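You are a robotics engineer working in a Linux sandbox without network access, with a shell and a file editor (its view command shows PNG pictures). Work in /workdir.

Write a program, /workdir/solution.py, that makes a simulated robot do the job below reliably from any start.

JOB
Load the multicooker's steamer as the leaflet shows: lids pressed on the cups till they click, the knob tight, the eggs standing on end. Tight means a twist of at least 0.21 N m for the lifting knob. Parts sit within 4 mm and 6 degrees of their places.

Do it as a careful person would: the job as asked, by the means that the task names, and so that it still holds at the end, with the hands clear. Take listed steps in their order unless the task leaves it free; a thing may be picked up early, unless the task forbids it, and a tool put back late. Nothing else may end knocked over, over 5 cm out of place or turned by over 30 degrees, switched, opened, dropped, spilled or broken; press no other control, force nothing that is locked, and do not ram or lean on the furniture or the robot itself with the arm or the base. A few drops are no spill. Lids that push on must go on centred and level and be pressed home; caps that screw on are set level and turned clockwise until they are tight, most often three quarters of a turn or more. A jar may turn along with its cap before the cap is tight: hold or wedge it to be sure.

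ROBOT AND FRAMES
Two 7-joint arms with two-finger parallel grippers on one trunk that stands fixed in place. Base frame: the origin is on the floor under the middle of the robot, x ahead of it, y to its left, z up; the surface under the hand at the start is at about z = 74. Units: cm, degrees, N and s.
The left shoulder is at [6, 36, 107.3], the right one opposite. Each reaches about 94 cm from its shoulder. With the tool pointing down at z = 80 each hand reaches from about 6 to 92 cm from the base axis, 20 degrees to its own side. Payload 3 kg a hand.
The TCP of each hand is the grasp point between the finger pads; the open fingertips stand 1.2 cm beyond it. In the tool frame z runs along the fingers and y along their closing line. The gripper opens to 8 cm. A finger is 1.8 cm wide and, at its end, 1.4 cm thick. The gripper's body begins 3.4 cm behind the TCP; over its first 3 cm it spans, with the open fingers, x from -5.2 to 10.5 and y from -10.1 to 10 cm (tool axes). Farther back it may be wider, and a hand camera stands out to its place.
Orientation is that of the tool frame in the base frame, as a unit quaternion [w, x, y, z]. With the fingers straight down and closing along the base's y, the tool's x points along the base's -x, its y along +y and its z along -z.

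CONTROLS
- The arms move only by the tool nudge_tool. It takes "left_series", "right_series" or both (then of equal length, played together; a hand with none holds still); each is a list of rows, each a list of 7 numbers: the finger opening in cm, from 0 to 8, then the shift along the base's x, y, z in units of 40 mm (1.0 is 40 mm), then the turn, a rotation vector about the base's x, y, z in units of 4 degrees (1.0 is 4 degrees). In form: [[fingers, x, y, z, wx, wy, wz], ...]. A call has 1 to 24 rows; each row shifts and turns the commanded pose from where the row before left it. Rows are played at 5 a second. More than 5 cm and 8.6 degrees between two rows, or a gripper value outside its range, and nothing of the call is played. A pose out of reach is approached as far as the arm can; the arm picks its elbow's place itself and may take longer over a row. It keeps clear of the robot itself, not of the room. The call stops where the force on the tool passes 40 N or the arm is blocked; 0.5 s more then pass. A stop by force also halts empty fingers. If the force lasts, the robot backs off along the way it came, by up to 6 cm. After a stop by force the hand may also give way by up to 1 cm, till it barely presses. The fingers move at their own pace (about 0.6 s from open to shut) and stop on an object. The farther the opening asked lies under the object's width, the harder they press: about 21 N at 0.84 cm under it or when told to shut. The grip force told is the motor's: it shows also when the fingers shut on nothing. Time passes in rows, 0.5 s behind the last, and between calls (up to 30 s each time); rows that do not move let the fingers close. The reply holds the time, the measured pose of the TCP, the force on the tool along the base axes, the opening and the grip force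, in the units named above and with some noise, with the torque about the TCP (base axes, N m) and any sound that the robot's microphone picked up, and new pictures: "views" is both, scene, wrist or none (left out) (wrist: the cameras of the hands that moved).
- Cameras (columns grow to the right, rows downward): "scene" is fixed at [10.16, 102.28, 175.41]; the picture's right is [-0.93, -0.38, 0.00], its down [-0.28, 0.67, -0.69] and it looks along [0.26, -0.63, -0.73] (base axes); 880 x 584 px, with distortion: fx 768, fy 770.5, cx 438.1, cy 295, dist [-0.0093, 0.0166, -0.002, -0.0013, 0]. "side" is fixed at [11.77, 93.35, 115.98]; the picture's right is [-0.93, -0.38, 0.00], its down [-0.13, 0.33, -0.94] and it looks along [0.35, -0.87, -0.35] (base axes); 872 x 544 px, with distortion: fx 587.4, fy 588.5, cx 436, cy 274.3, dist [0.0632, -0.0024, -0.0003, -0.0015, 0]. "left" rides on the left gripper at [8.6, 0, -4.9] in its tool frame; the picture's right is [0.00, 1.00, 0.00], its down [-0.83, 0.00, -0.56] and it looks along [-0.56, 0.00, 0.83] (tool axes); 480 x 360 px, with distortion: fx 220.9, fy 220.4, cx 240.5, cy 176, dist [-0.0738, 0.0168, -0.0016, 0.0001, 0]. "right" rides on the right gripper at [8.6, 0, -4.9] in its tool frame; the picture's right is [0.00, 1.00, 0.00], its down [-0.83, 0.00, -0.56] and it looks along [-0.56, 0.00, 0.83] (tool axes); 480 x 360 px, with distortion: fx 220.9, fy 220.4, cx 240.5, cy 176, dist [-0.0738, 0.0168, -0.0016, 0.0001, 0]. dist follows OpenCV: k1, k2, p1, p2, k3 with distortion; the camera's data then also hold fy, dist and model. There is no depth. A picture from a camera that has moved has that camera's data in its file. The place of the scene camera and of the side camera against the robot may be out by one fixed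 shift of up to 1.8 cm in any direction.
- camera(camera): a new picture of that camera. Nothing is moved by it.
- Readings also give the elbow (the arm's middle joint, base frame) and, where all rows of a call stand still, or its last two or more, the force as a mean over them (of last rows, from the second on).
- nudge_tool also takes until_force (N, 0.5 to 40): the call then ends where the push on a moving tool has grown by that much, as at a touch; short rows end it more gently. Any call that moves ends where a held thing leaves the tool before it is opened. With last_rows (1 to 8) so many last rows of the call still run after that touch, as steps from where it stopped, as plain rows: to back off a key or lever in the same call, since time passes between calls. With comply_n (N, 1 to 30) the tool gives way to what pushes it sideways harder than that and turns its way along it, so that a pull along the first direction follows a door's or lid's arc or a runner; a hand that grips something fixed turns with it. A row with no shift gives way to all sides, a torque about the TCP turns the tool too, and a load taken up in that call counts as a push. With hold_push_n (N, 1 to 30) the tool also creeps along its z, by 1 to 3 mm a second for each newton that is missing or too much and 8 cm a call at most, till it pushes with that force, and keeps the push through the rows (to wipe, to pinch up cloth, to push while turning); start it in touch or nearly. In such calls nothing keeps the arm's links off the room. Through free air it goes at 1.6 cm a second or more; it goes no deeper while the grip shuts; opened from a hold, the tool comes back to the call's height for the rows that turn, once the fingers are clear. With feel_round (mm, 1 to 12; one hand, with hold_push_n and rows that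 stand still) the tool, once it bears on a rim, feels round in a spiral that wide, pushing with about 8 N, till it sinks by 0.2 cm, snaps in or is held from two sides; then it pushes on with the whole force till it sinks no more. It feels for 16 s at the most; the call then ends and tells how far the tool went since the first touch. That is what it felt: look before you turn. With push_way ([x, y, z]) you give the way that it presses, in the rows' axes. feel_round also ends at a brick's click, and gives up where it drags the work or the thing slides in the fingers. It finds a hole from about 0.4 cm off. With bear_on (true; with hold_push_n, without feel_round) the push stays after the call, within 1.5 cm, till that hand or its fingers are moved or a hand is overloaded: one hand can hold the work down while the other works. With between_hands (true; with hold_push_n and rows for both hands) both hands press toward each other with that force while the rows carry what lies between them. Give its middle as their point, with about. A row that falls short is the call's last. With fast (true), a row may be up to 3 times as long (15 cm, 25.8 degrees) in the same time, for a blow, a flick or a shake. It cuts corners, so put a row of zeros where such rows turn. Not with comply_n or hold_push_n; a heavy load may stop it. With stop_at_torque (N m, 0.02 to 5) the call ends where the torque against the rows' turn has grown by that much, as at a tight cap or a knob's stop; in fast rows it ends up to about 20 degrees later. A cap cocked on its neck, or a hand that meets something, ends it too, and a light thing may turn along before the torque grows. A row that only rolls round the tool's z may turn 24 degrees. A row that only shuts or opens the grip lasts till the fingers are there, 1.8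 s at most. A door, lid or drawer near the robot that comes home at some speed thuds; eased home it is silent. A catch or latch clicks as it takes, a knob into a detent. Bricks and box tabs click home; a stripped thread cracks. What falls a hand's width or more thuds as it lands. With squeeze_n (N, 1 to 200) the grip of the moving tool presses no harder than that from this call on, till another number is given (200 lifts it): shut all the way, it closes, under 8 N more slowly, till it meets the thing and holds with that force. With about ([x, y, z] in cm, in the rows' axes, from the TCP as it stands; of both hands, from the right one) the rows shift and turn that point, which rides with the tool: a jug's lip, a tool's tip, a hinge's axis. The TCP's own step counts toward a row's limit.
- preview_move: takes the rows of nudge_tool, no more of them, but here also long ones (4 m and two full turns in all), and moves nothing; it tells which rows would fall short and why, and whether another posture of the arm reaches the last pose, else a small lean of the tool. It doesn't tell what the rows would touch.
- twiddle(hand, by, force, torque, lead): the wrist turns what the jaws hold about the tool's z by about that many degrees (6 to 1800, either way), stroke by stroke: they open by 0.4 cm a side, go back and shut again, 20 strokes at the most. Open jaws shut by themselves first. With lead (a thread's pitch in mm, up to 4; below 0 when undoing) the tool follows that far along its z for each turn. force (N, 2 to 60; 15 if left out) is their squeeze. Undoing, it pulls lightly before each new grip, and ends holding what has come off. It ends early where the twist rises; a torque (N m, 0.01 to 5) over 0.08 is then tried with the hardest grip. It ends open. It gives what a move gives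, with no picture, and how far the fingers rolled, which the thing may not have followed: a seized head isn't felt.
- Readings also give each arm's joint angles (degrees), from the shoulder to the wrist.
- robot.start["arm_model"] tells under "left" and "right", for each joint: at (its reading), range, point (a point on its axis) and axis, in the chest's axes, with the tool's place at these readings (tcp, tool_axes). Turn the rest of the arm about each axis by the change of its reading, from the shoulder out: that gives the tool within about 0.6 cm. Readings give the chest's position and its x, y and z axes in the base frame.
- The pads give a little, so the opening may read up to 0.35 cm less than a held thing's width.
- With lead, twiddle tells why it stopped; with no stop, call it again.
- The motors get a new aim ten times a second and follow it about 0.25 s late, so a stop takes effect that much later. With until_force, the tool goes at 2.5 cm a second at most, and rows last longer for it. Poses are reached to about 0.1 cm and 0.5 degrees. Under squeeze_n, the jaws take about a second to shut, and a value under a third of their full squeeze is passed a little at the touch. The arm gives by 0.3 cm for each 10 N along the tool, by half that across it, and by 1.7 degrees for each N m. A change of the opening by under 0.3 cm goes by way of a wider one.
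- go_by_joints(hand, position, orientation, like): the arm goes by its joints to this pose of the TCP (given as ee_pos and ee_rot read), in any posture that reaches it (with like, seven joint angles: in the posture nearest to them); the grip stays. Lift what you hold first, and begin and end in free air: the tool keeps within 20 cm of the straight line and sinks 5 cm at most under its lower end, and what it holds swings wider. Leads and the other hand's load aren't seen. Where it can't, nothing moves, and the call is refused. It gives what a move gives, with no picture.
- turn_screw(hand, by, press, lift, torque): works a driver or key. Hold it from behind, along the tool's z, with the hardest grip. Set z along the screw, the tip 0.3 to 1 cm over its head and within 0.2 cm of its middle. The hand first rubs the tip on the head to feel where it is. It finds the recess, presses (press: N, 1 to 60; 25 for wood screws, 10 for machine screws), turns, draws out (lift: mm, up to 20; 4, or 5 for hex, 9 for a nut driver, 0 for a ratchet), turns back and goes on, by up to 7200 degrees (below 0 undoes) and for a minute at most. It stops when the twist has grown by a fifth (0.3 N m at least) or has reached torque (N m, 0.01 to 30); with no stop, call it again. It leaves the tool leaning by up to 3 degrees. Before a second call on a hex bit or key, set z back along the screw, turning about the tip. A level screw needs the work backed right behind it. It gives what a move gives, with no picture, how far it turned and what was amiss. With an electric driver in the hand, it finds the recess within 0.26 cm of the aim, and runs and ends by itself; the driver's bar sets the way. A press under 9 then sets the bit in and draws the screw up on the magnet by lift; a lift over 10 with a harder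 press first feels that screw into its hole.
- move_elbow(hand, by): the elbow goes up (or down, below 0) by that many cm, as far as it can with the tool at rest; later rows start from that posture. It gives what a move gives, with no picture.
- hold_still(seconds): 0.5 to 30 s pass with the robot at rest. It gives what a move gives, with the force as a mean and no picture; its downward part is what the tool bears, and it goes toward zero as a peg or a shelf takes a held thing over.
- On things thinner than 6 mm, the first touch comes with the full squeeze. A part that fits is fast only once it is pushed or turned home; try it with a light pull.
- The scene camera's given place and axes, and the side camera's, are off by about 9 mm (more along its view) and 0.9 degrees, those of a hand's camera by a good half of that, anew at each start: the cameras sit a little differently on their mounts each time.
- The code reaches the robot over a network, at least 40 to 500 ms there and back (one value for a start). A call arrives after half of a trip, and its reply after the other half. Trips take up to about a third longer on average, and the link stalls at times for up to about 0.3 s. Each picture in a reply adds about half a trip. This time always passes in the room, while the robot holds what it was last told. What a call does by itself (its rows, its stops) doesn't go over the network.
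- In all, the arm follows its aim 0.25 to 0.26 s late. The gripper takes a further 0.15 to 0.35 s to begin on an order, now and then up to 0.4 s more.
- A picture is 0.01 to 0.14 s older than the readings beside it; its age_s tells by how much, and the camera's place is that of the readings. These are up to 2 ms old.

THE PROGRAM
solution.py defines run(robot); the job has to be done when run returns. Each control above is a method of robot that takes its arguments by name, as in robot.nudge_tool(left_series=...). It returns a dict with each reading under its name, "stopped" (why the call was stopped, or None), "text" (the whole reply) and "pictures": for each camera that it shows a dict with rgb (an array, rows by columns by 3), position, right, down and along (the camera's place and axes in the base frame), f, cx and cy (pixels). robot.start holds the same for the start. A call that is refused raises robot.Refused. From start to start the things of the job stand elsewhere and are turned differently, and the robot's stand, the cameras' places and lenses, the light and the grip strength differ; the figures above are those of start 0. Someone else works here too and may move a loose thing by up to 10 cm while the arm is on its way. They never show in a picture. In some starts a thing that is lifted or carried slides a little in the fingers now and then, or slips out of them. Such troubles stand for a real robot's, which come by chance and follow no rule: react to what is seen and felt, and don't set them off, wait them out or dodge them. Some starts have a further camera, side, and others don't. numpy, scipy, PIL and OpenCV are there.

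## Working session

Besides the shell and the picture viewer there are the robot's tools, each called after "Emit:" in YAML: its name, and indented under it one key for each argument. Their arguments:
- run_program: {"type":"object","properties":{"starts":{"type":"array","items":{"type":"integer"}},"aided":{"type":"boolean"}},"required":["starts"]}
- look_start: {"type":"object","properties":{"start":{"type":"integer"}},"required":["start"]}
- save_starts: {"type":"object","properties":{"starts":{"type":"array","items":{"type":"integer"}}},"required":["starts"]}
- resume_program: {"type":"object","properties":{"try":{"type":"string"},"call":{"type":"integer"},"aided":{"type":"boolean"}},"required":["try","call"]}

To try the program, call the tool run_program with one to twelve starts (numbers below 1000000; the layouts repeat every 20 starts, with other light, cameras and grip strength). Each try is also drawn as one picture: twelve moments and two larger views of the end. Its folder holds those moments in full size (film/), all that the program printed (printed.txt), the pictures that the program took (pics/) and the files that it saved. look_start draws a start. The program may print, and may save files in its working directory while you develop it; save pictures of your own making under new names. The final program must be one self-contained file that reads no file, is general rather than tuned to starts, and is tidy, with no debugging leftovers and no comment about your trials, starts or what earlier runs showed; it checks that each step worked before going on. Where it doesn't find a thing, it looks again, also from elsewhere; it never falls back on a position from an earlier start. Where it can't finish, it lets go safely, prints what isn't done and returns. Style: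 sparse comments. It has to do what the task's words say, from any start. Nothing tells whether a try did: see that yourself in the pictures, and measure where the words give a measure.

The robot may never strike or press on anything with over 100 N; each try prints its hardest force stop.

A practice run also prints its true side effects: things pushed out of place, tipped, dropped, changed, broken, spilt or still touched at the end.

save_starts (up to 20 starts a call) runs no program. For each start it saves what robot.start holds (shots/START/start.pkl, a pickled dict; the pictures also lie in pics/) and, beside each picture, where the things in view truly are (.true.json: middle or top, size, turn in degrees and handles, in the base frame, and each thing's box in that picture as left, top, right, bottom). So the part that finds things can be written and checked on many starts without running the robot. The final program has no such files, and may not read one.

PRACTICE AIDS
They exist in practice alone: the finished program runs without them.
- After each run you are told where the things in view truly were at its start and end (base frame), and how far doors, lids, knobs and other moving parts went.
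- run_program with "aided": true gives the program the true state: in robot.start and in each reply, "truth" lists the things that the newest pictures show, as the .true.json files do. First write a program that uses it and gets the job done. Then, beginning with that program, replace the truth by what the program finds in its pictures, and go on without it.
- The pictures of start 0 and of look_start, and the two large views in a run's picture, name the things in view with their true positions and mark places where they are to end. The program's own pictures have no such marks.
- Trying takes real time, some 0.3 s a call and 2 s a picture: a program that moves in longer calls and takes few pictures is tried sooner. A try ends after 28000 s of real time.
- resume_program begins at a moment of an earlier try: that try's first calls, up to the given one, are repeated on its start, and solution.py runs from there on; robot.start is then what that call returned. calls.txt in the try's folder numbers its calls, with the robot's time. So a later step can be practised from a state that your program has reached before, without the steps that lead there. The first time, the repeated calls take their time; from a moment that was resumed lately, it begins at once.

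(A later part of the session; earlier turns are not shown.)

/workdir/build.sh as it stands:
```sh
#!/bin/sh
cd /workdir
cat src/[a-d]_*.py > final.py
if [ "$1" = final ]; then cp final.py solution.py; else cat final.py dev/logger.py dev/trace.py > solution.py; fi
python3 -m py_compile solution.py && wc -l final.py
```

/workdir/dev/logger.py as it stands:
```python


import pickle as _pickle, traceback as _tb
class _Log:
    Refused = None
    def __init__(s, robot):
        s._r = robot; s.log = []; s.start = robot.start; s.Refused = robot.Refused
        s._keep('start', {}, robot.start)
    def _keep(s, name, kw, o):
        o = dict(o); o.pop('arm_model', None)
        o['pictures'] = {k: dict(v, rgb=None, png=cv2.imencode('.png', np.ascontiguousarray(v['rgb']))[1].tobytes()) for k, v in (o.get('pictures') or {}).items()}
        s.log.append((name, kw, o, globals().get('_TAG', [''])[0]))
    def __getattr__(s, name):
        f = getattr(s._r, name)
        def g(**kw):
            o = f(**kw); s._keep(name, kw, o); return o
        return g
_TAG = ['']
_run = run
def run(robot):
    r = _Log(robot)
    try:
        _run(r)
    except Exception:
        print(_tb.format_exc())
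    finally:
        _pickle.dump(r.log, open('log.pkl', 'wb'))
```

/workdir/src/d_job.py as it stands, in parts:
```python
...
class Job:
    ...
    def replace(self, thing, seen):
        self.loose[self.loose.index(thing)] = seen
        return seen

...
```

Emit:
run_program:
  starts: [80,42,6,14]
  aided: true

```text
start 80: the program ran to its end; ended at 950 s after 343 calls; force stops 0; side effects: none; picture: runs/029_start80/film.png
truly, at the start (base frame, cm): steamer base middle [49.8, 4.0, 79.7], turned -41.0 degrees; pudding cup middle [29.7, 19.4, 76.1], turned 39.0 degrees; pudding cup middle [35.5, 52.2, 76.1], turned -6.0 degrees; pudding cup middle [32.2, 40.8, 76.1], turned 28.0 degrees; pudding cup middle [37.2, 30.2, 76.1], turned -125.0 degrees; spacer sleeve middle [54.5, 47.0, 77.4], turned 78.0 degrees; egg rack middle [52.5, 33.6, 75.0], turned -91.0 degrees; brown egg middle [45.6, -18.7, 77.5], turned -91.0 degrees; brown egg middle [45.5, -25.5, 77.5], turned -91.0 degrees; brown egg middle [45.4, -32.3, 77.5], turned -91.0 degrees; brown egg middle [52.4, -18.8, 77.5], turned -91.0 degrees; brown egg middle [52.3, -25.6, 77.5], turned -91.0 degrees; brown egg middle [52.2, -32.4, 77.5], turned -91.0 degrees; cup lid middle [26.5, -12.5, 75.1], turned -19.0 degrees; cup lid middle [28.9, -22.5, 75.1], turned -120.0 degrees; cup lid middle [29.5, 4.5, 75.1], turned 147.0 degrees
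truly, at the end (base frame, cm): steamer base middle [49.4, 3.6, 79.7], turned -40.0 degrees; pudding cup middle [55.0, 4.0, 76.5], turned -11.0 degrees; pudding cup middle [49.0, 9.2, 76.5], turned -76.0 degrees; pudding cup middle [43.8, 3.1, 76.5], turned -123.0 degrees; pudding cup middle [49.8, -2.0, 76.5], turned 134.0 degrees; spacer sleeve middle [49.4, 3.6, 79.0], turned 37.0 degrees; egg rack middle [49.4, 3.6, 83.4], turned -100.0 degrees; brown egg middle [45.6, -18.7, 77.5], turned -91.0 degrees; brown egg middle [45.5, -25.5, 77.5], turned -91.0 degrees; brown egg middle [45.4, -32.3, 77.5], turned -91.0 degrees; brown egg middle [52.4, -18.8, 77.5], turned -91.0 degrees; brown egg middle [52.3, -25.6, 77.5], turned -91.0 degrees; brown egg middle [52.2, -32.4, 77.5], turned -91.0 degrees; cup lid middle [26.5, -12.5, 75.1], turned -19.0 degrees; cup lid middle [28.9, -22.5, 75.1], turned -120.0 degrees; cup lid middle [29.5, 4.5, 75.1], turned 147.0 degrees
Not done: 4 lid(s) not in place, 6 egg(s) not in place.

start 42: the program ran to its end; ended at 966 s after 314 calls; force stops 0; side effects: none; picture: runs/029_start42/film.png
truly, at the start (base frame, cm): steamer base middle [49.6, 5.9, 79.7], turned -90.0 degrees; pudding cup middle [40.8, 47.6, 76.1], turned 49.0 degrees; pudding cup middle [31.9, 32.6, 76.1], turned 89.0 degrees; pudding cup middle [33.5, 7.9, 76.1], turned 120.0 degrees; pudding cup middle [33.0, 20.3, 76.1], turned -86.0 degrees; spacer sleeve middle [52.0, 19.3, 77.4], turned 33.0 degrees; egg rack middle [57.5, 38.9, 75.0], turned 81.0 degrees; brown egg middle [52.9, -17.7, 77.5], turned -59.0 degrees; brown egg middle [56.3, -23.5, 77.5], turned -59.0 degrees; brown egg middle [59.8, -29.4, 77.5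], turned -59.0 degrees; brown egg middle [58.7, -14.2, 77.5], turned -59.0 degrees; brown egg middle [62.2, -20.1, 77.5], turned -59.0 degrees; brown egg middle [65.7, -25.9, 77.5], turned -59.0 degrees; cup lid middle [29.3, -3.8, 75.1], turned -139.0 degrees; cup lid middle [32.3, -16.2, 75.1], turned -72.0 degrees; cup lid middle [40.7, -9.5, 75.1], turned 0.0 degrees
truly, at the end (base frame, cm): steamer base middle [48.6, 6.4, 79.7], turned -90.0 degrees; pudding cup middle [44.7, 10.3, 76.5], turned 30.0 degrees; pudding cup middle [44.7, 2.3, 76.5], turned 10.0 degrees; pudding cup middle [52.5, 10.3, 76.5], turned 131.0 degrees; pudding cup middle [52.5, 2.4, 76.5], turned -126.0 degrees; spacer sleeve middle [48.6, 6.4, 79.0], turned 33.0 degrees; egg rack middle [48.6, 6.4, 83.4], turned 30.0 degrees; brown egg middle [52.9, -17.7, 77.5], turned -59.0 degrees; brown egg middle [56.3, -23.5, 77.5], turned -59.0 degrees; brown egg middle [59.8, -29.4, 77.5], turned -59.0 degrees; brown egg middle [58.7, -14.2, 77.5], turned -59.0 degrees; brown egg middle [62.2, -20.1, 77.5], turned -59.0 degrees; brown egg middle [65.7, -25.9, 77.5], turned -59.0 degrees; cup lid middle [29.3, -3.8, 75.1], turned -139.0 degrees; cup lid middle [32.3, -16.2, 75.1], turned -72.0 degrees; cup lid middle [40.7, -9.5, 75.1], turned 0.0 degrees
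Not done: 4 lid(s) not in place, 6 egg(s) not in place.

start 6: the program ran to its end; ended at 959 s after 329 calls; force stops 0; side effects: none; picture: runs/029_start6/film.png
truly, at the start (base frame, cm): steamer base middle [60.2, 15.6, 79.7], turned -129.0 degrees; pudding cup middle [45.6, 33.3, 76.1], turned -94.0 degrees; pudding cup middle [37.2, 27.4, 76.1], turned 76.0 degrees; pudding cup middle [41.8, 14.9, 76.1], turned 55.0 degrees; pudding cup middle [37.3, 49.8, 76.1], turned -88.0 degrees; spacer sleeve middle [48.2, 44.9, 77.4], turned -113.0 degrees; egg rack middle [62.7, 44.9, 75.0], turned 13.0 degrees; brown egg middle [57.9, -9.2, 77.5], turned -90.0 degrees; brown egg middle [57.9, -16.0, 77.5], turned -90.0 degrees; brown egg middle [57.9, -22.8, 77.5], turned -90.0 degrees; brown egg middle [64.7, -9.2, 77.5], turned -90.0 degrees; brown egg middle [64.7, -16.0, 77.5], turned -90.0 degrees; brown egg middle [76.8, -26.2, 76.8], turned -111.0 degrees; cup lid middle [48.2, -6.4, 75.1], turned -110.0 degrees; cup lid middle [38.0, -11.8, 75.1], turned -63.0 degrees; cup lid middle [34.9, -1.6, 75.1], turned -102.0 degrees
truly, at the end (base frame, cm): steamer base middle [60.0, 15.6, 79.7], turned -128.0 degrees; pudding cup middle [60.6, 10.0, 76.5], turned 170.0 degrees; pudding cup middle [59.3, 21.1, 76.5], turned 58.0 degrees; pudding cup middle [65.5, 16.2, 76.5], turned 77.0 degrees; pudding cup middle [54.4, 14.9, 76.5], turned -126.0 degrees; spacer sleeve middle [59.9, 15.6, 79.0], turned -139.0 degrees; egg rack middle [59.9, 15.6, 83.4], turned -8.0 degrees; brown egg middle [57.9, -9.2, 77.5], turned -90.0 degrees; brown egg middle [57.9, -16.0, 77.5], turned -90.0 degrees; brown egg middle [57.9, -22.8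, 77.5], turned -90.0 degrees; brown egg middle [64.7, -9.2, 77.5], turned -90.0 degrees; brown egg middle [64.7, -16.0, 77.5], turned -90.0 degrees; brown egg middle [76.8, -26.2, 76.8], turned -111.0 degrees; cup lid middle [48.2, -6.4, 75.1], turned -110.0 degrees; cup lid middle [38.0, -11.8, 75.1], turned -63.0 degrees; cup lid middle [34.9, -1.6, 75.1], turned -102.0 degrees
Not done: 4 lid(s) not in place, 6 egg(s) not in place.

start 14: the program ran to its end; ended at 946 s after 334 calls; force stops 0; side effects: none; picture: runs/029_start14/film.png
truly, at the start (base frame, cm): steamer base middle [53.5, 6.4, 79.7], turned 90.0 degrees; pudding cup middle [32.4, 19.7, 76.1], turned 4.0 degrees; pudding cup middle [35.2, 6.7, 76.1], turned 43.0 degrees; pudding cup middle [44.8, 39.9, 76.1], turned -72.0 degrees; pudding cup middle [48.2, 22.8, 76.1], turned -98.0 degrees; spacer sleeve middle [35.6, 31.2, 77.4], turned -15.0 degrees; egg rack middle [62.8, 30.9, 75.0], turned -83.0 degrees; brown egg middle [54.2, -23.0, 77.5], turned -68.0 degrees; brown egg middle [56.8, -29.3, 77.5], turned -68.0 degrees; brown egg middle [59.4, -35.6, 77.5], turned -68.0 degrees; brown egg middle [60.5, -20.4, 77.5], turned -68.0 degrees; brown egg middle [63.1, -26.7, 77.5], turned -68.0 degrees; brown egg middle [65.7, -33.0, 77.5], turned -68.0 degrees; cup lid middle [41.0, -14.8, 75.1], turned 130.0 degrees; cup lid middle [31.6, -17.9, 75.1], turned -99.0 degrees; cup lid middle [31.1, -4.5, 75.1], turned 168.0 degrees
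truly, at the end (base frame, cm): steamer base middle [53.2, 6.3, 79.7], turned 90.0 degrees; pudding cup middle [49.2, 2.5, 76.5], turned 14.0 degrees; pudding cup middle [57.1, 2.3, 76.5], turned 32.0 degrees; pudding cup middle [49.3, 10.4, 76.5], turned -83.0 degrees; pudding cup middle [57.2, 10.3, 76.5], turned -49.0 degrees; spacer sleeve middle [53.2, 6.4, 79.0], turned -46.0 degrees; egg rack middle [53.2, 6.3, 83.4], turned -90.0 degrees; brown egg middle [54.2, -23.0, 77.5], turned -68.0 degrees; brown egg middle [56.8, -29.3, 77.5], turned -68.0 degrees; brown egg middle [59.4, -35.6, 77.5], turned -68.0 degrees; brown egg middle [60.5, -20.4, 77.5], turned -68.0 degrees; brown egg middle [63.1, -26.7, 77.5], turned -68.0 degrees; brown egg middle [65.7, -33.0, 77.5], turned -68.0 degrees; cup lid middle [41.0, -14.8, 75.1], turned 130.0 degrees; cup lid middle [31.6, -17.9, 75.1], turned -99.0 degrees; cup lid middle [31.1, -4.5, 75.1], turned 168.0 degrees
Not done: 4 lid(s) not in place, 6 egg(s) not in place.
```

```bash
cd /workdir; ./build.sh; for r in 80 42 6 14; do grep -E "^T[0-9]" runs/029_start$r/trace.txt | python3 -c "
import sys,re
for l in sys.stdin:
    parts=l.strip().split('|'); zs=[]
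    for p in parts[1:]:
        m=re.match(r'([fp]?)\[(\S+) (\S+) (\S+)\] F\[(.*?)\]',p); zs.append(m.group(1)+m.group(4).replace('0.','.'))
    print(parts[0],' '.join(zs),'F',m.group(5),l.split()[-1])
"; grep -E "twiddle|screw_on" runs/029_start$r/trace.txt | cut -c1-130; done
```

```text
1688 final.py
T0 off0.10 True  1.02 .97 f.67 p.67 p.66 p.66 F  0  0 -5 undo1
T1 off0.14 True  .67 p.67 p.65 p.64 F -1  0 -5 undo1
T2 off0.18 True  1.10 1.10 f.68 p.68 p.66 p.66 F  0  0 -5 undo1
T3 off0.30 True  1.10 1.10 f.69 p.69 p.67 p.67 F  0  0 -5 undo1
T4 off0.12 True  1.09 1.04 f.68 p.68 p.66 p.67 F -1  1 -4 undo1
T5 off0.10 True  1.02 1.02 f.69 p.69 p.67 p.67 F  0  0 -5 undo1
T6 off0.14 True  .69 p.69 p.67 p.68 F  0  0 -5 undo1
T7 off0.18 True  1.12 1.12 f.69 p.69 p.67 p.67 F  0  0 -5 undo1
T8 off0.30 True  1.11 1.11 f.66 p.66 p.64 p.64 F  0  0 -5 undo1
T9 off0.12 True  1.08 1.08 f.70 p.70 p.68 p.65 F  0  0 -5 undo1
  329 twiddle -> [(None, 970.0), (None, 900.0), ('the twist at the wrist rose to the torque asked for', 235.0)]
 331 screw_on -> True off[-0.20 -0.14 0.22]  M-0.20
T0 off0.10 True  .71 p.71 p.69 p.69 F  0  0 -5 undo1
T1 off0.14 True  1.00 .92 f.72 p.72 p.69 p.69 F  0  0 -4 undo1
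T2 off0.18 True  1.00 .99 f.69 p.69 p.67 p.67 F  0  0 -5 undo1
T3 off0.30 True  1.01 1.04 f.74 p.74 p.72 p.70 F -1  0 -5 undo1
T4 off0.12 True  1.14 1.05 f.73 p.73 p.71 p.72 F  0  0 -5 undo1
T5 off0.10 True  .93 .72 p.71 p.70 p.71 F  0  0 -5 undo1
T6 off0.14 True  1.02 1.01 f.73 p.73 p.71 p.71 F  0  0 -5 undo1
T7 off0.18 True  .74 p.74 p.72 p.71 F -1  0 -5 undo1
T8 off0.30 True  1.17 1.17 f.74 p.74 p.71 p.72 F  0  1 -5 undo1
T9 off0.12 True  1.08 1.09 f.74 p.74 p.71 p.71 F  0  0 -5 undo1
  301 twiddle -> [(None, 1050.0), (None, 900.0), ('the twist at the wrist rose to the torque asked for', 135.0)]
 303 screw_on -> True off[-0.35 0.18 0.25]  M-0.25
T0 off0.10 True  .67 p.67 p.65 p.65 F  0  0 -5 undo1
T1 off0.14 True  .67 p.67 p.65 p.65 F  0  0 -5 undo1
T2 off0.18 True  1.12 1.12 f.69 p.69 p.67 p.68 F  0  0 -5 undo1
T3 off0.30 True  1.13 1.13 f.69 p.69 p.67 p.68 F  0  0 -5 undo1
T4 off0.12 True  1.02 1.05 f.73 p.73 p.71 p.68 F  0  0 -5 undo1
T5 off0.10 True  1.09 1.06 f.70 p.70 p.69 p.71 F  0  0 -5 undo1
T6 off0.14 True  1.13 1.15 f.70 p.70 p.68 p.68 F  0  0 -5 undo1
T7 off0.18 True  1.15 1.01 f.71 p.70 p.70 p.71 F  0  0 -5 undo1
T8 off0.30 True  1.16 1.16 f.73 p.73 p.70 p.70 F  0  0 -5 undo1
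T9 off0.12 True  .75 p.75 p.70 p.70 F  0  0 -5 undo1
  315 twiddle -> [(None, 940.0), (None, 900.0), ('the twist at the wrist rose to the torque asked for', 260.0)]
 317 screw_on -> True off[-0.13 -0.23 0.20]  M-0.21
T0 off0.10 True  .94 .67 p.67 p.65 p.65 F  0  1 -5 undo1
T1 off0.14 True  1.10 1.08 f.68 p.68 p.66 p.66 F  0  1 -5 undo1
T2 off0.18 True  .99 .99 f.68 p.68 p.66 p.66 F  0  0 -5 undo1
T3 off0.30 True  1.14 1.14 f.72 p.72 p.70 p.70 F  0  0 -5 undo1
T4 off0.12 True  1.16 1.16 f.73 p.73 p.71 p.71 F  0  1 -5 undo1
T5 off0.10 True  1.10 1.12 f.73 p.73 p.71 p.71 F  0  0 -5 undo1
T6 off0.14 True  .99 .98 f.73 p.73 p.71 p.71 F  0  0 -5 undo1
T7 off0.18 True  1.17 1.17 f.73 p.73 p.71 p.71 F  0  0 -5 undo1
T8 off0.30 True  1.15 1.15 f.73 p.73 p.71 p.70 F  0  0 -5 undo1
T9 off0.12 True  1.09 1.11 f.75 p.75 p.73 p.74 F  0  0 -5 undo1
  320 twiddle -> [(None, 970.0), (None, 900.0), ('the twist at the wrist rose to the torque asked for', 225.0)]
 322 screw_on -> True off[-0.10 -0.13 0.18]  M-0.23
```

```bash
cd /workdir; ls; cat build.sh; wc -l src/*; cat dev/drop.py
```

```text
__pycache__
build.sh
data
dev
final.py
pics
runs
shots
solution.py
src
src_019
src_022
src_024
src_026
start0
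summ.py
view
#!/bin/sh
cd /workdir
cat src/[a-d]_*.py > final.py
if [ "$1" = final ]; then cp final.py solution.py; else cat final.py dev/logger.py dev/trace.py > solution.py; fi
python3 -m py_compile solution.py && wc -l final.py
   56 src/a_head.py
  447 src/b_vision.py
  235 src/c_motion.py
  950 src/d_job.py
 1688 total


# dev only: lets things fall on purpose, to practise the recoveries
_DROP = {'cup': .06, 'lid': .04, 'sleeve': .35, 'rack': .5, 'knob': .5, 'egg': .3}
_rng = [None]; _drops = [0]; _count = [None]
_pick0 = Job.pick
def _pick(self, plan, wary):
    if _rng[0] is None: _rng[0] = np.random.default_rng(int(abs(self.robot.start['left_ee_pos'][0] * 1e4 + self.robot.start['right_ee_pos'][1] * 77700)))
    _count[0] = None
    r = _pick0(self, plan, wary); kind = plan.thing.kind
    if r and _drops[0] < 5 and _rng[0].random() < _DROP[kind]:
        _drops[0] += 1; _DROP[kind] *= .6 if kind == 'egg' else .2
        _count[0] = int(_rng[0].integers(5, 20)) if kind != 'rack' else int(_rng[0].integers(12, 32))
    return r
Job.pick = _pick
_follow0 = Hand.follow
def _follow(self, poses, **options):
    if not self.held or _count[0] is None or options: return _follow0(self, poses, **options)
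    if _count[0] + 2 >= len(poses):
        _count[0] = max(_count[0] - len(poses) - 3, 0)
        return _follow0(self, poses)
    k, _count[0] = _count[0], None
    if k > 14:
        _follow0(self, poses[:k - 14]); poses = poses[k - 14:]; k = 14
    poses = poses + [poses[-1]] * 8
    rows = self.rows(poses[:k + 7]); kind = self.held.kind
    for r in rows[k:k + 2]: r[0] = min(self.gap + .5, 8.)
    held, self.held = self.held, None
    self.call('nudge_tool', **{self.side + '_series': rows})
    self.held = held
    _say('%d FORCED DROP %s gap %.2f heard %s' % (_n(), _s(poses[k + 2].carrying(held)), self.gap, self.sounds))
    if self.gap < GRIPS[kind].width * .6: self.lose()
    return _follow0(self, poses[k + 7:])
Hand.follow = _follow
```

```bash
cd /workdir; cat src/a_head.py; cat src/c_motion.py
```

```text
"""Loads the two-tier steamer: cups, lids, sleeve, rack, knob, eggs. Lengths in cm, angles in degrees."""
from collections import namedtuple
from functools import cache, cached_property
from itertools import product, takewhile

import cv2
import numpy as np
from scipy import ndimage
from scipy.optimize import least_squares
from scipy.spatial.distance import cdist
from scipy.spatial.transform import Rotation

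UP = np.array([0., 0., 1.])


def unit(v):
    return v / (np.linalg.norm(v, axis=-1, keepdims=True) + 1e-12)


def norm(v):
    return float(np.linalg.norm(v))


def wrap(angle, period=360):
    return (angle + period / 2) % period - period / 2


def bearing(v):
    return float(np.degrees(np.arctan2(v[1], v[0])))


def polar(radius, angle, z=0.):
    a = np.radians(angle)
    return np.stack(np.broadcast_arrays(radius * np.cos(a), radius * np.sin(a), z), -1)


def turn(vector):
    return Rotation.from_rotvec(np.radians(vector)).as_matrix()


def turn_of(R):
    return np.degrees(Rotation.from_matrix(R).as_rotvec())


def spin(yaw):
    return turn(UP * yaw)


def tool(yaw, pitch=0.):
    """Fingers down; a positive pitch points them back under the camera."""
    return spin(yaw) @ turn([0, pitch, 0]) @ np.diag([-1., 1., -1.])


def yaw_of(R):
    return bearing(R[:, 1]) - 90


# ---------------------------------------------------------------- moving

class Mishap(Exception):
    """A step went wrong and may be tried again."""


def pose(p, R):
    return Thing('tool', p, R)


def raised(at, height):
    return Thing(at.kind, at.p + UP * height, at.R, at.load)


def backed(at, distance):
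    """A tool pose drawn back upward, square to the fingers' closing line."""
    return pose(at.p + distance * unit(UP - at.R[:, 1] * at.R[2, 1]), at.R)


def angle_between(a, b):
    return norm(turn_of(a.R @ b.R.T))


def block(xs, ys, behind):
    points = grid(*[np.linspace(a, b, 2 + int(b - a)) for a, b in (xs, ys, behind)])
    shell = ((points == points.min(0)) | (points == points.max(0)))[:, :2].any(1) | (points[:, 2] == behind[0])
    return np.unique(points[shell], axis=0) * [1, 1, -1]


HOUSING = np.vstack([block((-2.9, 2.9), (-10.1, 10.1), (3.4, 3.4)),
                     *[block((-3.1, 3.1), (-10.3, 10.3), (behind, behind))[::2] for behind in (5.6, 7.8, 10)],
                     block((-5.3, -2.7), (-1.6, 1.6), (4.5, 8.3)), block((7.3, 10.7), (-1.7, 1.7), (4.9, 7.5)),
                     *[polar(5.5, np.arange(0, 360, 20), -behind) for behind in (11, 14, 18, 22)]])


@cache
def bare_gripper(gap):
    fingers = [grid(np.array([-1, 0, 1]) * np.interp(h, [.5, 2.3], [.9, 1.1]),
                    np.outer([-1, 1], gap / 2 + np.array([0, .5, 1]) * np.interp(h, [.5, 2.3], [1.4, 2.6])), [-h])
               for h in np.linspace(-1.25, 3, 8)]
    return np.vstack(fingers + [HOUSING])


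def gripper(gap, held=None):
    """Points on the surface of the hand and of what it holds, in the tool frame."""
    return np.vstack([bare_gripper(round(gap, 1))] + ([held.skin()] if held else []))


def columns_near(points, columns):
    nearest = np.clip(columns[:, :2], points[:, :2].min(0), points[:, :2].max(0))
    return columns[np.abs(columns[:, :2] - nearest).max(1) < columns[:, 2] + 3]


def offsets_to(points, columns):
    """Each point's distance from each column's wall, and its height over the column's top."""
    return cdist(points[:, :2], columns[:, :2]) - columns[:, 2], points[:, 2:] - columns[:, 3]


def clearances(points, columns):
    """The points' distance, up to 3, from each obstacle. columns: x, y, radius, top and the obstacle's number."""
    gaps, near = np.full(int(columns[-1, 4]) + 1, 3.), columns_near(points, columns)
    aside, above = offsets_to(points[points[:, 2] < near[:, 3].max(initial=0) + 3], near)
    i, j = np.nonzero((aside < 3) & (above < 3))
    np.minimum.at(gaps, near[j, 4].astype(int), np.hypot(np.maximum(aside[i, j], 0), np.maximum(above[i, j], 0)))
    return gaps


class Hand:
    def __init__(self, robot, side):
        self.robot, self.side, self.sign = robot, side, 1 if side == 'left' else -1
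        self.shoulder = np.array([6., 36. * self.sign, 107.3])
        self.opening, self.sounds = 8., ''
        self.held = self.dropped = None
        self.mount, self.wood = np.zeros(6), np.zeros(3, np.float32)
        self.read(robot.start)

    def read(self, reply):
        w, x, y, z = reply[self.side + '_ee_rot']
        self.at = pose(reply[self.side + '_ee_pos'], Rotation.from_quat([x, y, z, w]).as_matrix())
        self.gap, self.joints, self.reply = reply[self.side + '_finger_gap'], reply[self.side + '_joint angles'], reply
        self.sounds += str(reply.get('heard') or '')

    def call(self, control, **arguments):
        """Returns why the call was stopped, if it was."""
        try:
            self.read(getattr(self.robot, control)(**arguments))
        except self.robot.Refused as refusal:
            raise Mishap('a move was refused (%s)' % refusal)
        stop = self.reply['stopped'] or ''
        if self.held and ('left the tool' in stop or self.gap < GRIPS[self.held.kind].width * .6):
            self.lose()
        return stop

    def lose(self):
        self.dropped, self.held = self.load(), None
        raise Mishap('the %s slipped out of the fingers' % self.dropped.kind)

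    def load(self):
        return self.at.carrying(self.held)

    def heading(self, at):
        """The tool's yaw, counted so that the wrist's stop is never crossed."""
        middle = bearing(at.p - self.shoulder) - 45 * self.sign
        return middle + wrap(yaw_of(at.R) - middle)

    def strain(self, at):
        """How awkward a pose is for the arm; infinite out of reach."""
        inward = at.local(self.shoulder) * [1, 1, 0]
        wrist = at.world(8.8 * unit(inward) - 20.7 * UP) - self.shoulder
        span, twist = norm(wrist), (self.heading(at) - bearing(at.p - self.shoulder)) * self.sign
        if not (19.5 < span < 71 and -190 < twist < 100):
            return np.inf
        droop = np.arccos((span ** 2 + 39.3 ** 2 - 32.7 ** 2) / (2 * 39.3 * span)) - np.arcsin(wrist[2] / span)
        ahead, aside, up = at.R[:, 2] @ spin(bearing(wrist)) @ turn([0, np.degrees(droop) + 12, 0])
        bend = bearing([ahead, -up])
        # With the tool nearly in line with the forearm, a small lean to the side flips the wrist.
        flip = max(12 - bend, 0) * min(1.5 * abs(aside), .25) + max(-bend, 0) / 15
        across = max(-self.sign * at.p[1], 0)
        return (max(span - 66, 27 - span, 0) / 3) ** 2 + ((twist + 10) / 90) ** 2 + (across / 20) ** 3 + flip ** 2

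    @property
    def wound_up(self):
        return abs(self.joints[2]) > 65 or abs(self.joints[4]) > 75

    def between(self, a, b, fractions):
        """Poses on the way from a to b; the way bends round the shoulder."""
        first, last = self.heading(a), self.heading(b)
        lean = spin(-first) @ a.R
        change = turn_of(spin(-last) @ b.R @ lean.T)
        nearest = min(norm((a.p - self.shoulder)[:2]), norm((b.p - self.shoulder)[:2]), 34)
        poses = []
        for t in fractions:
            p = a.p + t * (b.p - a.p)
            out = (p - self.shoulder) * [1, 1, 0]
            poses.append(pose(p + unit(out) * max(nearest - norm(out), 0),
                              spin(first + t * (last - first)) @ turn(t * change) @ lean))
        return poses

    def eased(self, a, b):
        t = np.linspace(0, 1, 21)
        rows = np.array(self.rows(self.between(a, b, t), a))
        shifts, turns = np.linalg.norm(rows[:, 1:4], axis=1), np.linalg.norm(rows[:, 4:], axis=1)
        time = np.cumsum(np.maximum(shifts / (.45 if self.held else 1), turns / 1.85))
        s = np.linspace(0, 1, 3 + int(1.5 * time[-1]))[1:]
        return self.between(a, b, np.interp(s * s * (3 - 2 * s) * time[-1], time, t)) if time[-1] > .005 else []

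    def rows(self, poses, start=None):
        return [[float(x) for x in (self.opening, *(b.p - a.p) / 4, *turn_of(b.R @ a.R.T) / 4)]
                for a, b in zip([start or self.at] + poses, poses)]

    def follow(self, poses, **options):
        """Plays the poses, one a row; tells whether it got through without a stop."""
        rows = self.rows(poses)
        return not any(self.call('nudge_tool', **{self.side + '_series': rows[k:k + 24]}, **options)
                       for k in range(0, len(rows), 24))

    def rest(self, rows, **options):
        self.follow([self.at] * rows, **options)

    def look(self):
        self.rest(1, views='wrist')
        return View(self.reply, self.side, self.mount, self.wood)

    def move(self, *stops):
        poses = [p for a, b in zip((self.at,) + stops, stops) for p in self.eased(a, b)]
        if poses and not self.follow(poses + [stops[-1]]):
            raise Mishap('the %s arm was stopped on its way' % self.side)

    def settle(self, target, within):
        """Corrects the pose, but not against resistance."""
        for _ in range(4):
            if norm((target.p - self.at.p) * [1, 1, .5]) < within and angle_between(target, self.at) < 8 * within:
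                break
            if not self.follow(self.eased(self.at, target) + [target], until_force=8):
                break

    def reaches(self, *stops):
        fractions = np.linspace(0, 1, 1 + 24 // len(stops))[1:]
        poses = [p for a, b in zip((self.at,) + stops, stops) for p in self.between(a, b, fractions)]
        try:
            return 'fall short' not in self.robot.preview_move(**{self.side + '_series': self.rows(poses)})['text']
        except self.robot.Refused:
            return True

    def unwind(self):
        """Returns to a plain posture, with the tool where it is."""
        azimuth = bearing(self.at.p - self.shoulder)
        self.call('go_by_joints', hand=self.side, position=self.reply[self.side + '_ee_pos'],
                  orientation=self.reply[self.side + '_ee_rot'],
                  like=[self.sign * -azimuth, -30, 0, 155, 0, 55, self.sign * (self.heading(self.at) - azimuth)])

    def creep(self, target, force, step):
        """Goes straight to target until the push grows by force; tells whether it got there."""
        count = 1 + int(norm(target.p - self.at.p) / step + angle_between(target, self.at) / 4)
        return self.follow(self.between(self.at, target, np.arange(1, count + 1) / count), until_force=force)

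    def lower(self, target, force, step, enough=.15):
        """Creeps down to target, past mere grazes; tells how far over it the tool ends."""
        for attempt in range(5):
            before = self.at.p[2]
            arrived = self.creep(target, force, step)
            if arrived or self.at.p[2] - target.p[2] < enough or (attempt and before - self.at.p[2] < .15):
                break
            step = min(step, .15)
        return self.at.p[2] - target.p[2]

    def nestle(self, floor):
        """Pushes down lightly and gives way sideways, till the held part has centred itself."""
        for attempt in range(4):
            before = self.at.p[2]
            self.rest(8, hold_push_n=4, comply_n=1, push_way=[0, 0, -1])
            if before - self.at.p[2] < .1 or self.at.p[2] < floor:
                break

    def feel_round(self):
        self.rest(3, hold_push_n=8, feel_round=3, push_way=[0, 0, -1])

    def set_fingers(self, opening, squeeze=200):
        self.opening = opening
        self.rest(2, squeeze_n=squeeze)

    def turning(self, angle, step):
        """Poses that turn the tool clockwise where it is."""
        return [pose(self.at.p, spin(-a) @ self.at.R) for a in range(step, angle + 1, step)]

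    def twiddle(self, angle, start, **options):
        """Turns a screw cap till something stops it, then takes the open hand back to start's heading."""
        any(self.call('twiddle', hand=self.side, by=angle, force=15, lead=float(np.sign(angle)), **options)
            for _ in range(3))
        self.opening = max(self.gap, 4.8)
        self.rest(1)
        rough = self.sign * (self.joints[6] - self.joints[0] - self.joints[2])
        back = self.heading(start) - rough - wrap(yaw_of(self.at.R) - rough)
        self.follow([pose(self.at.p, spin(a) @ self.at.R) for a in np.linspace(0, back, 2 + int(abs(back) / 8))])
```

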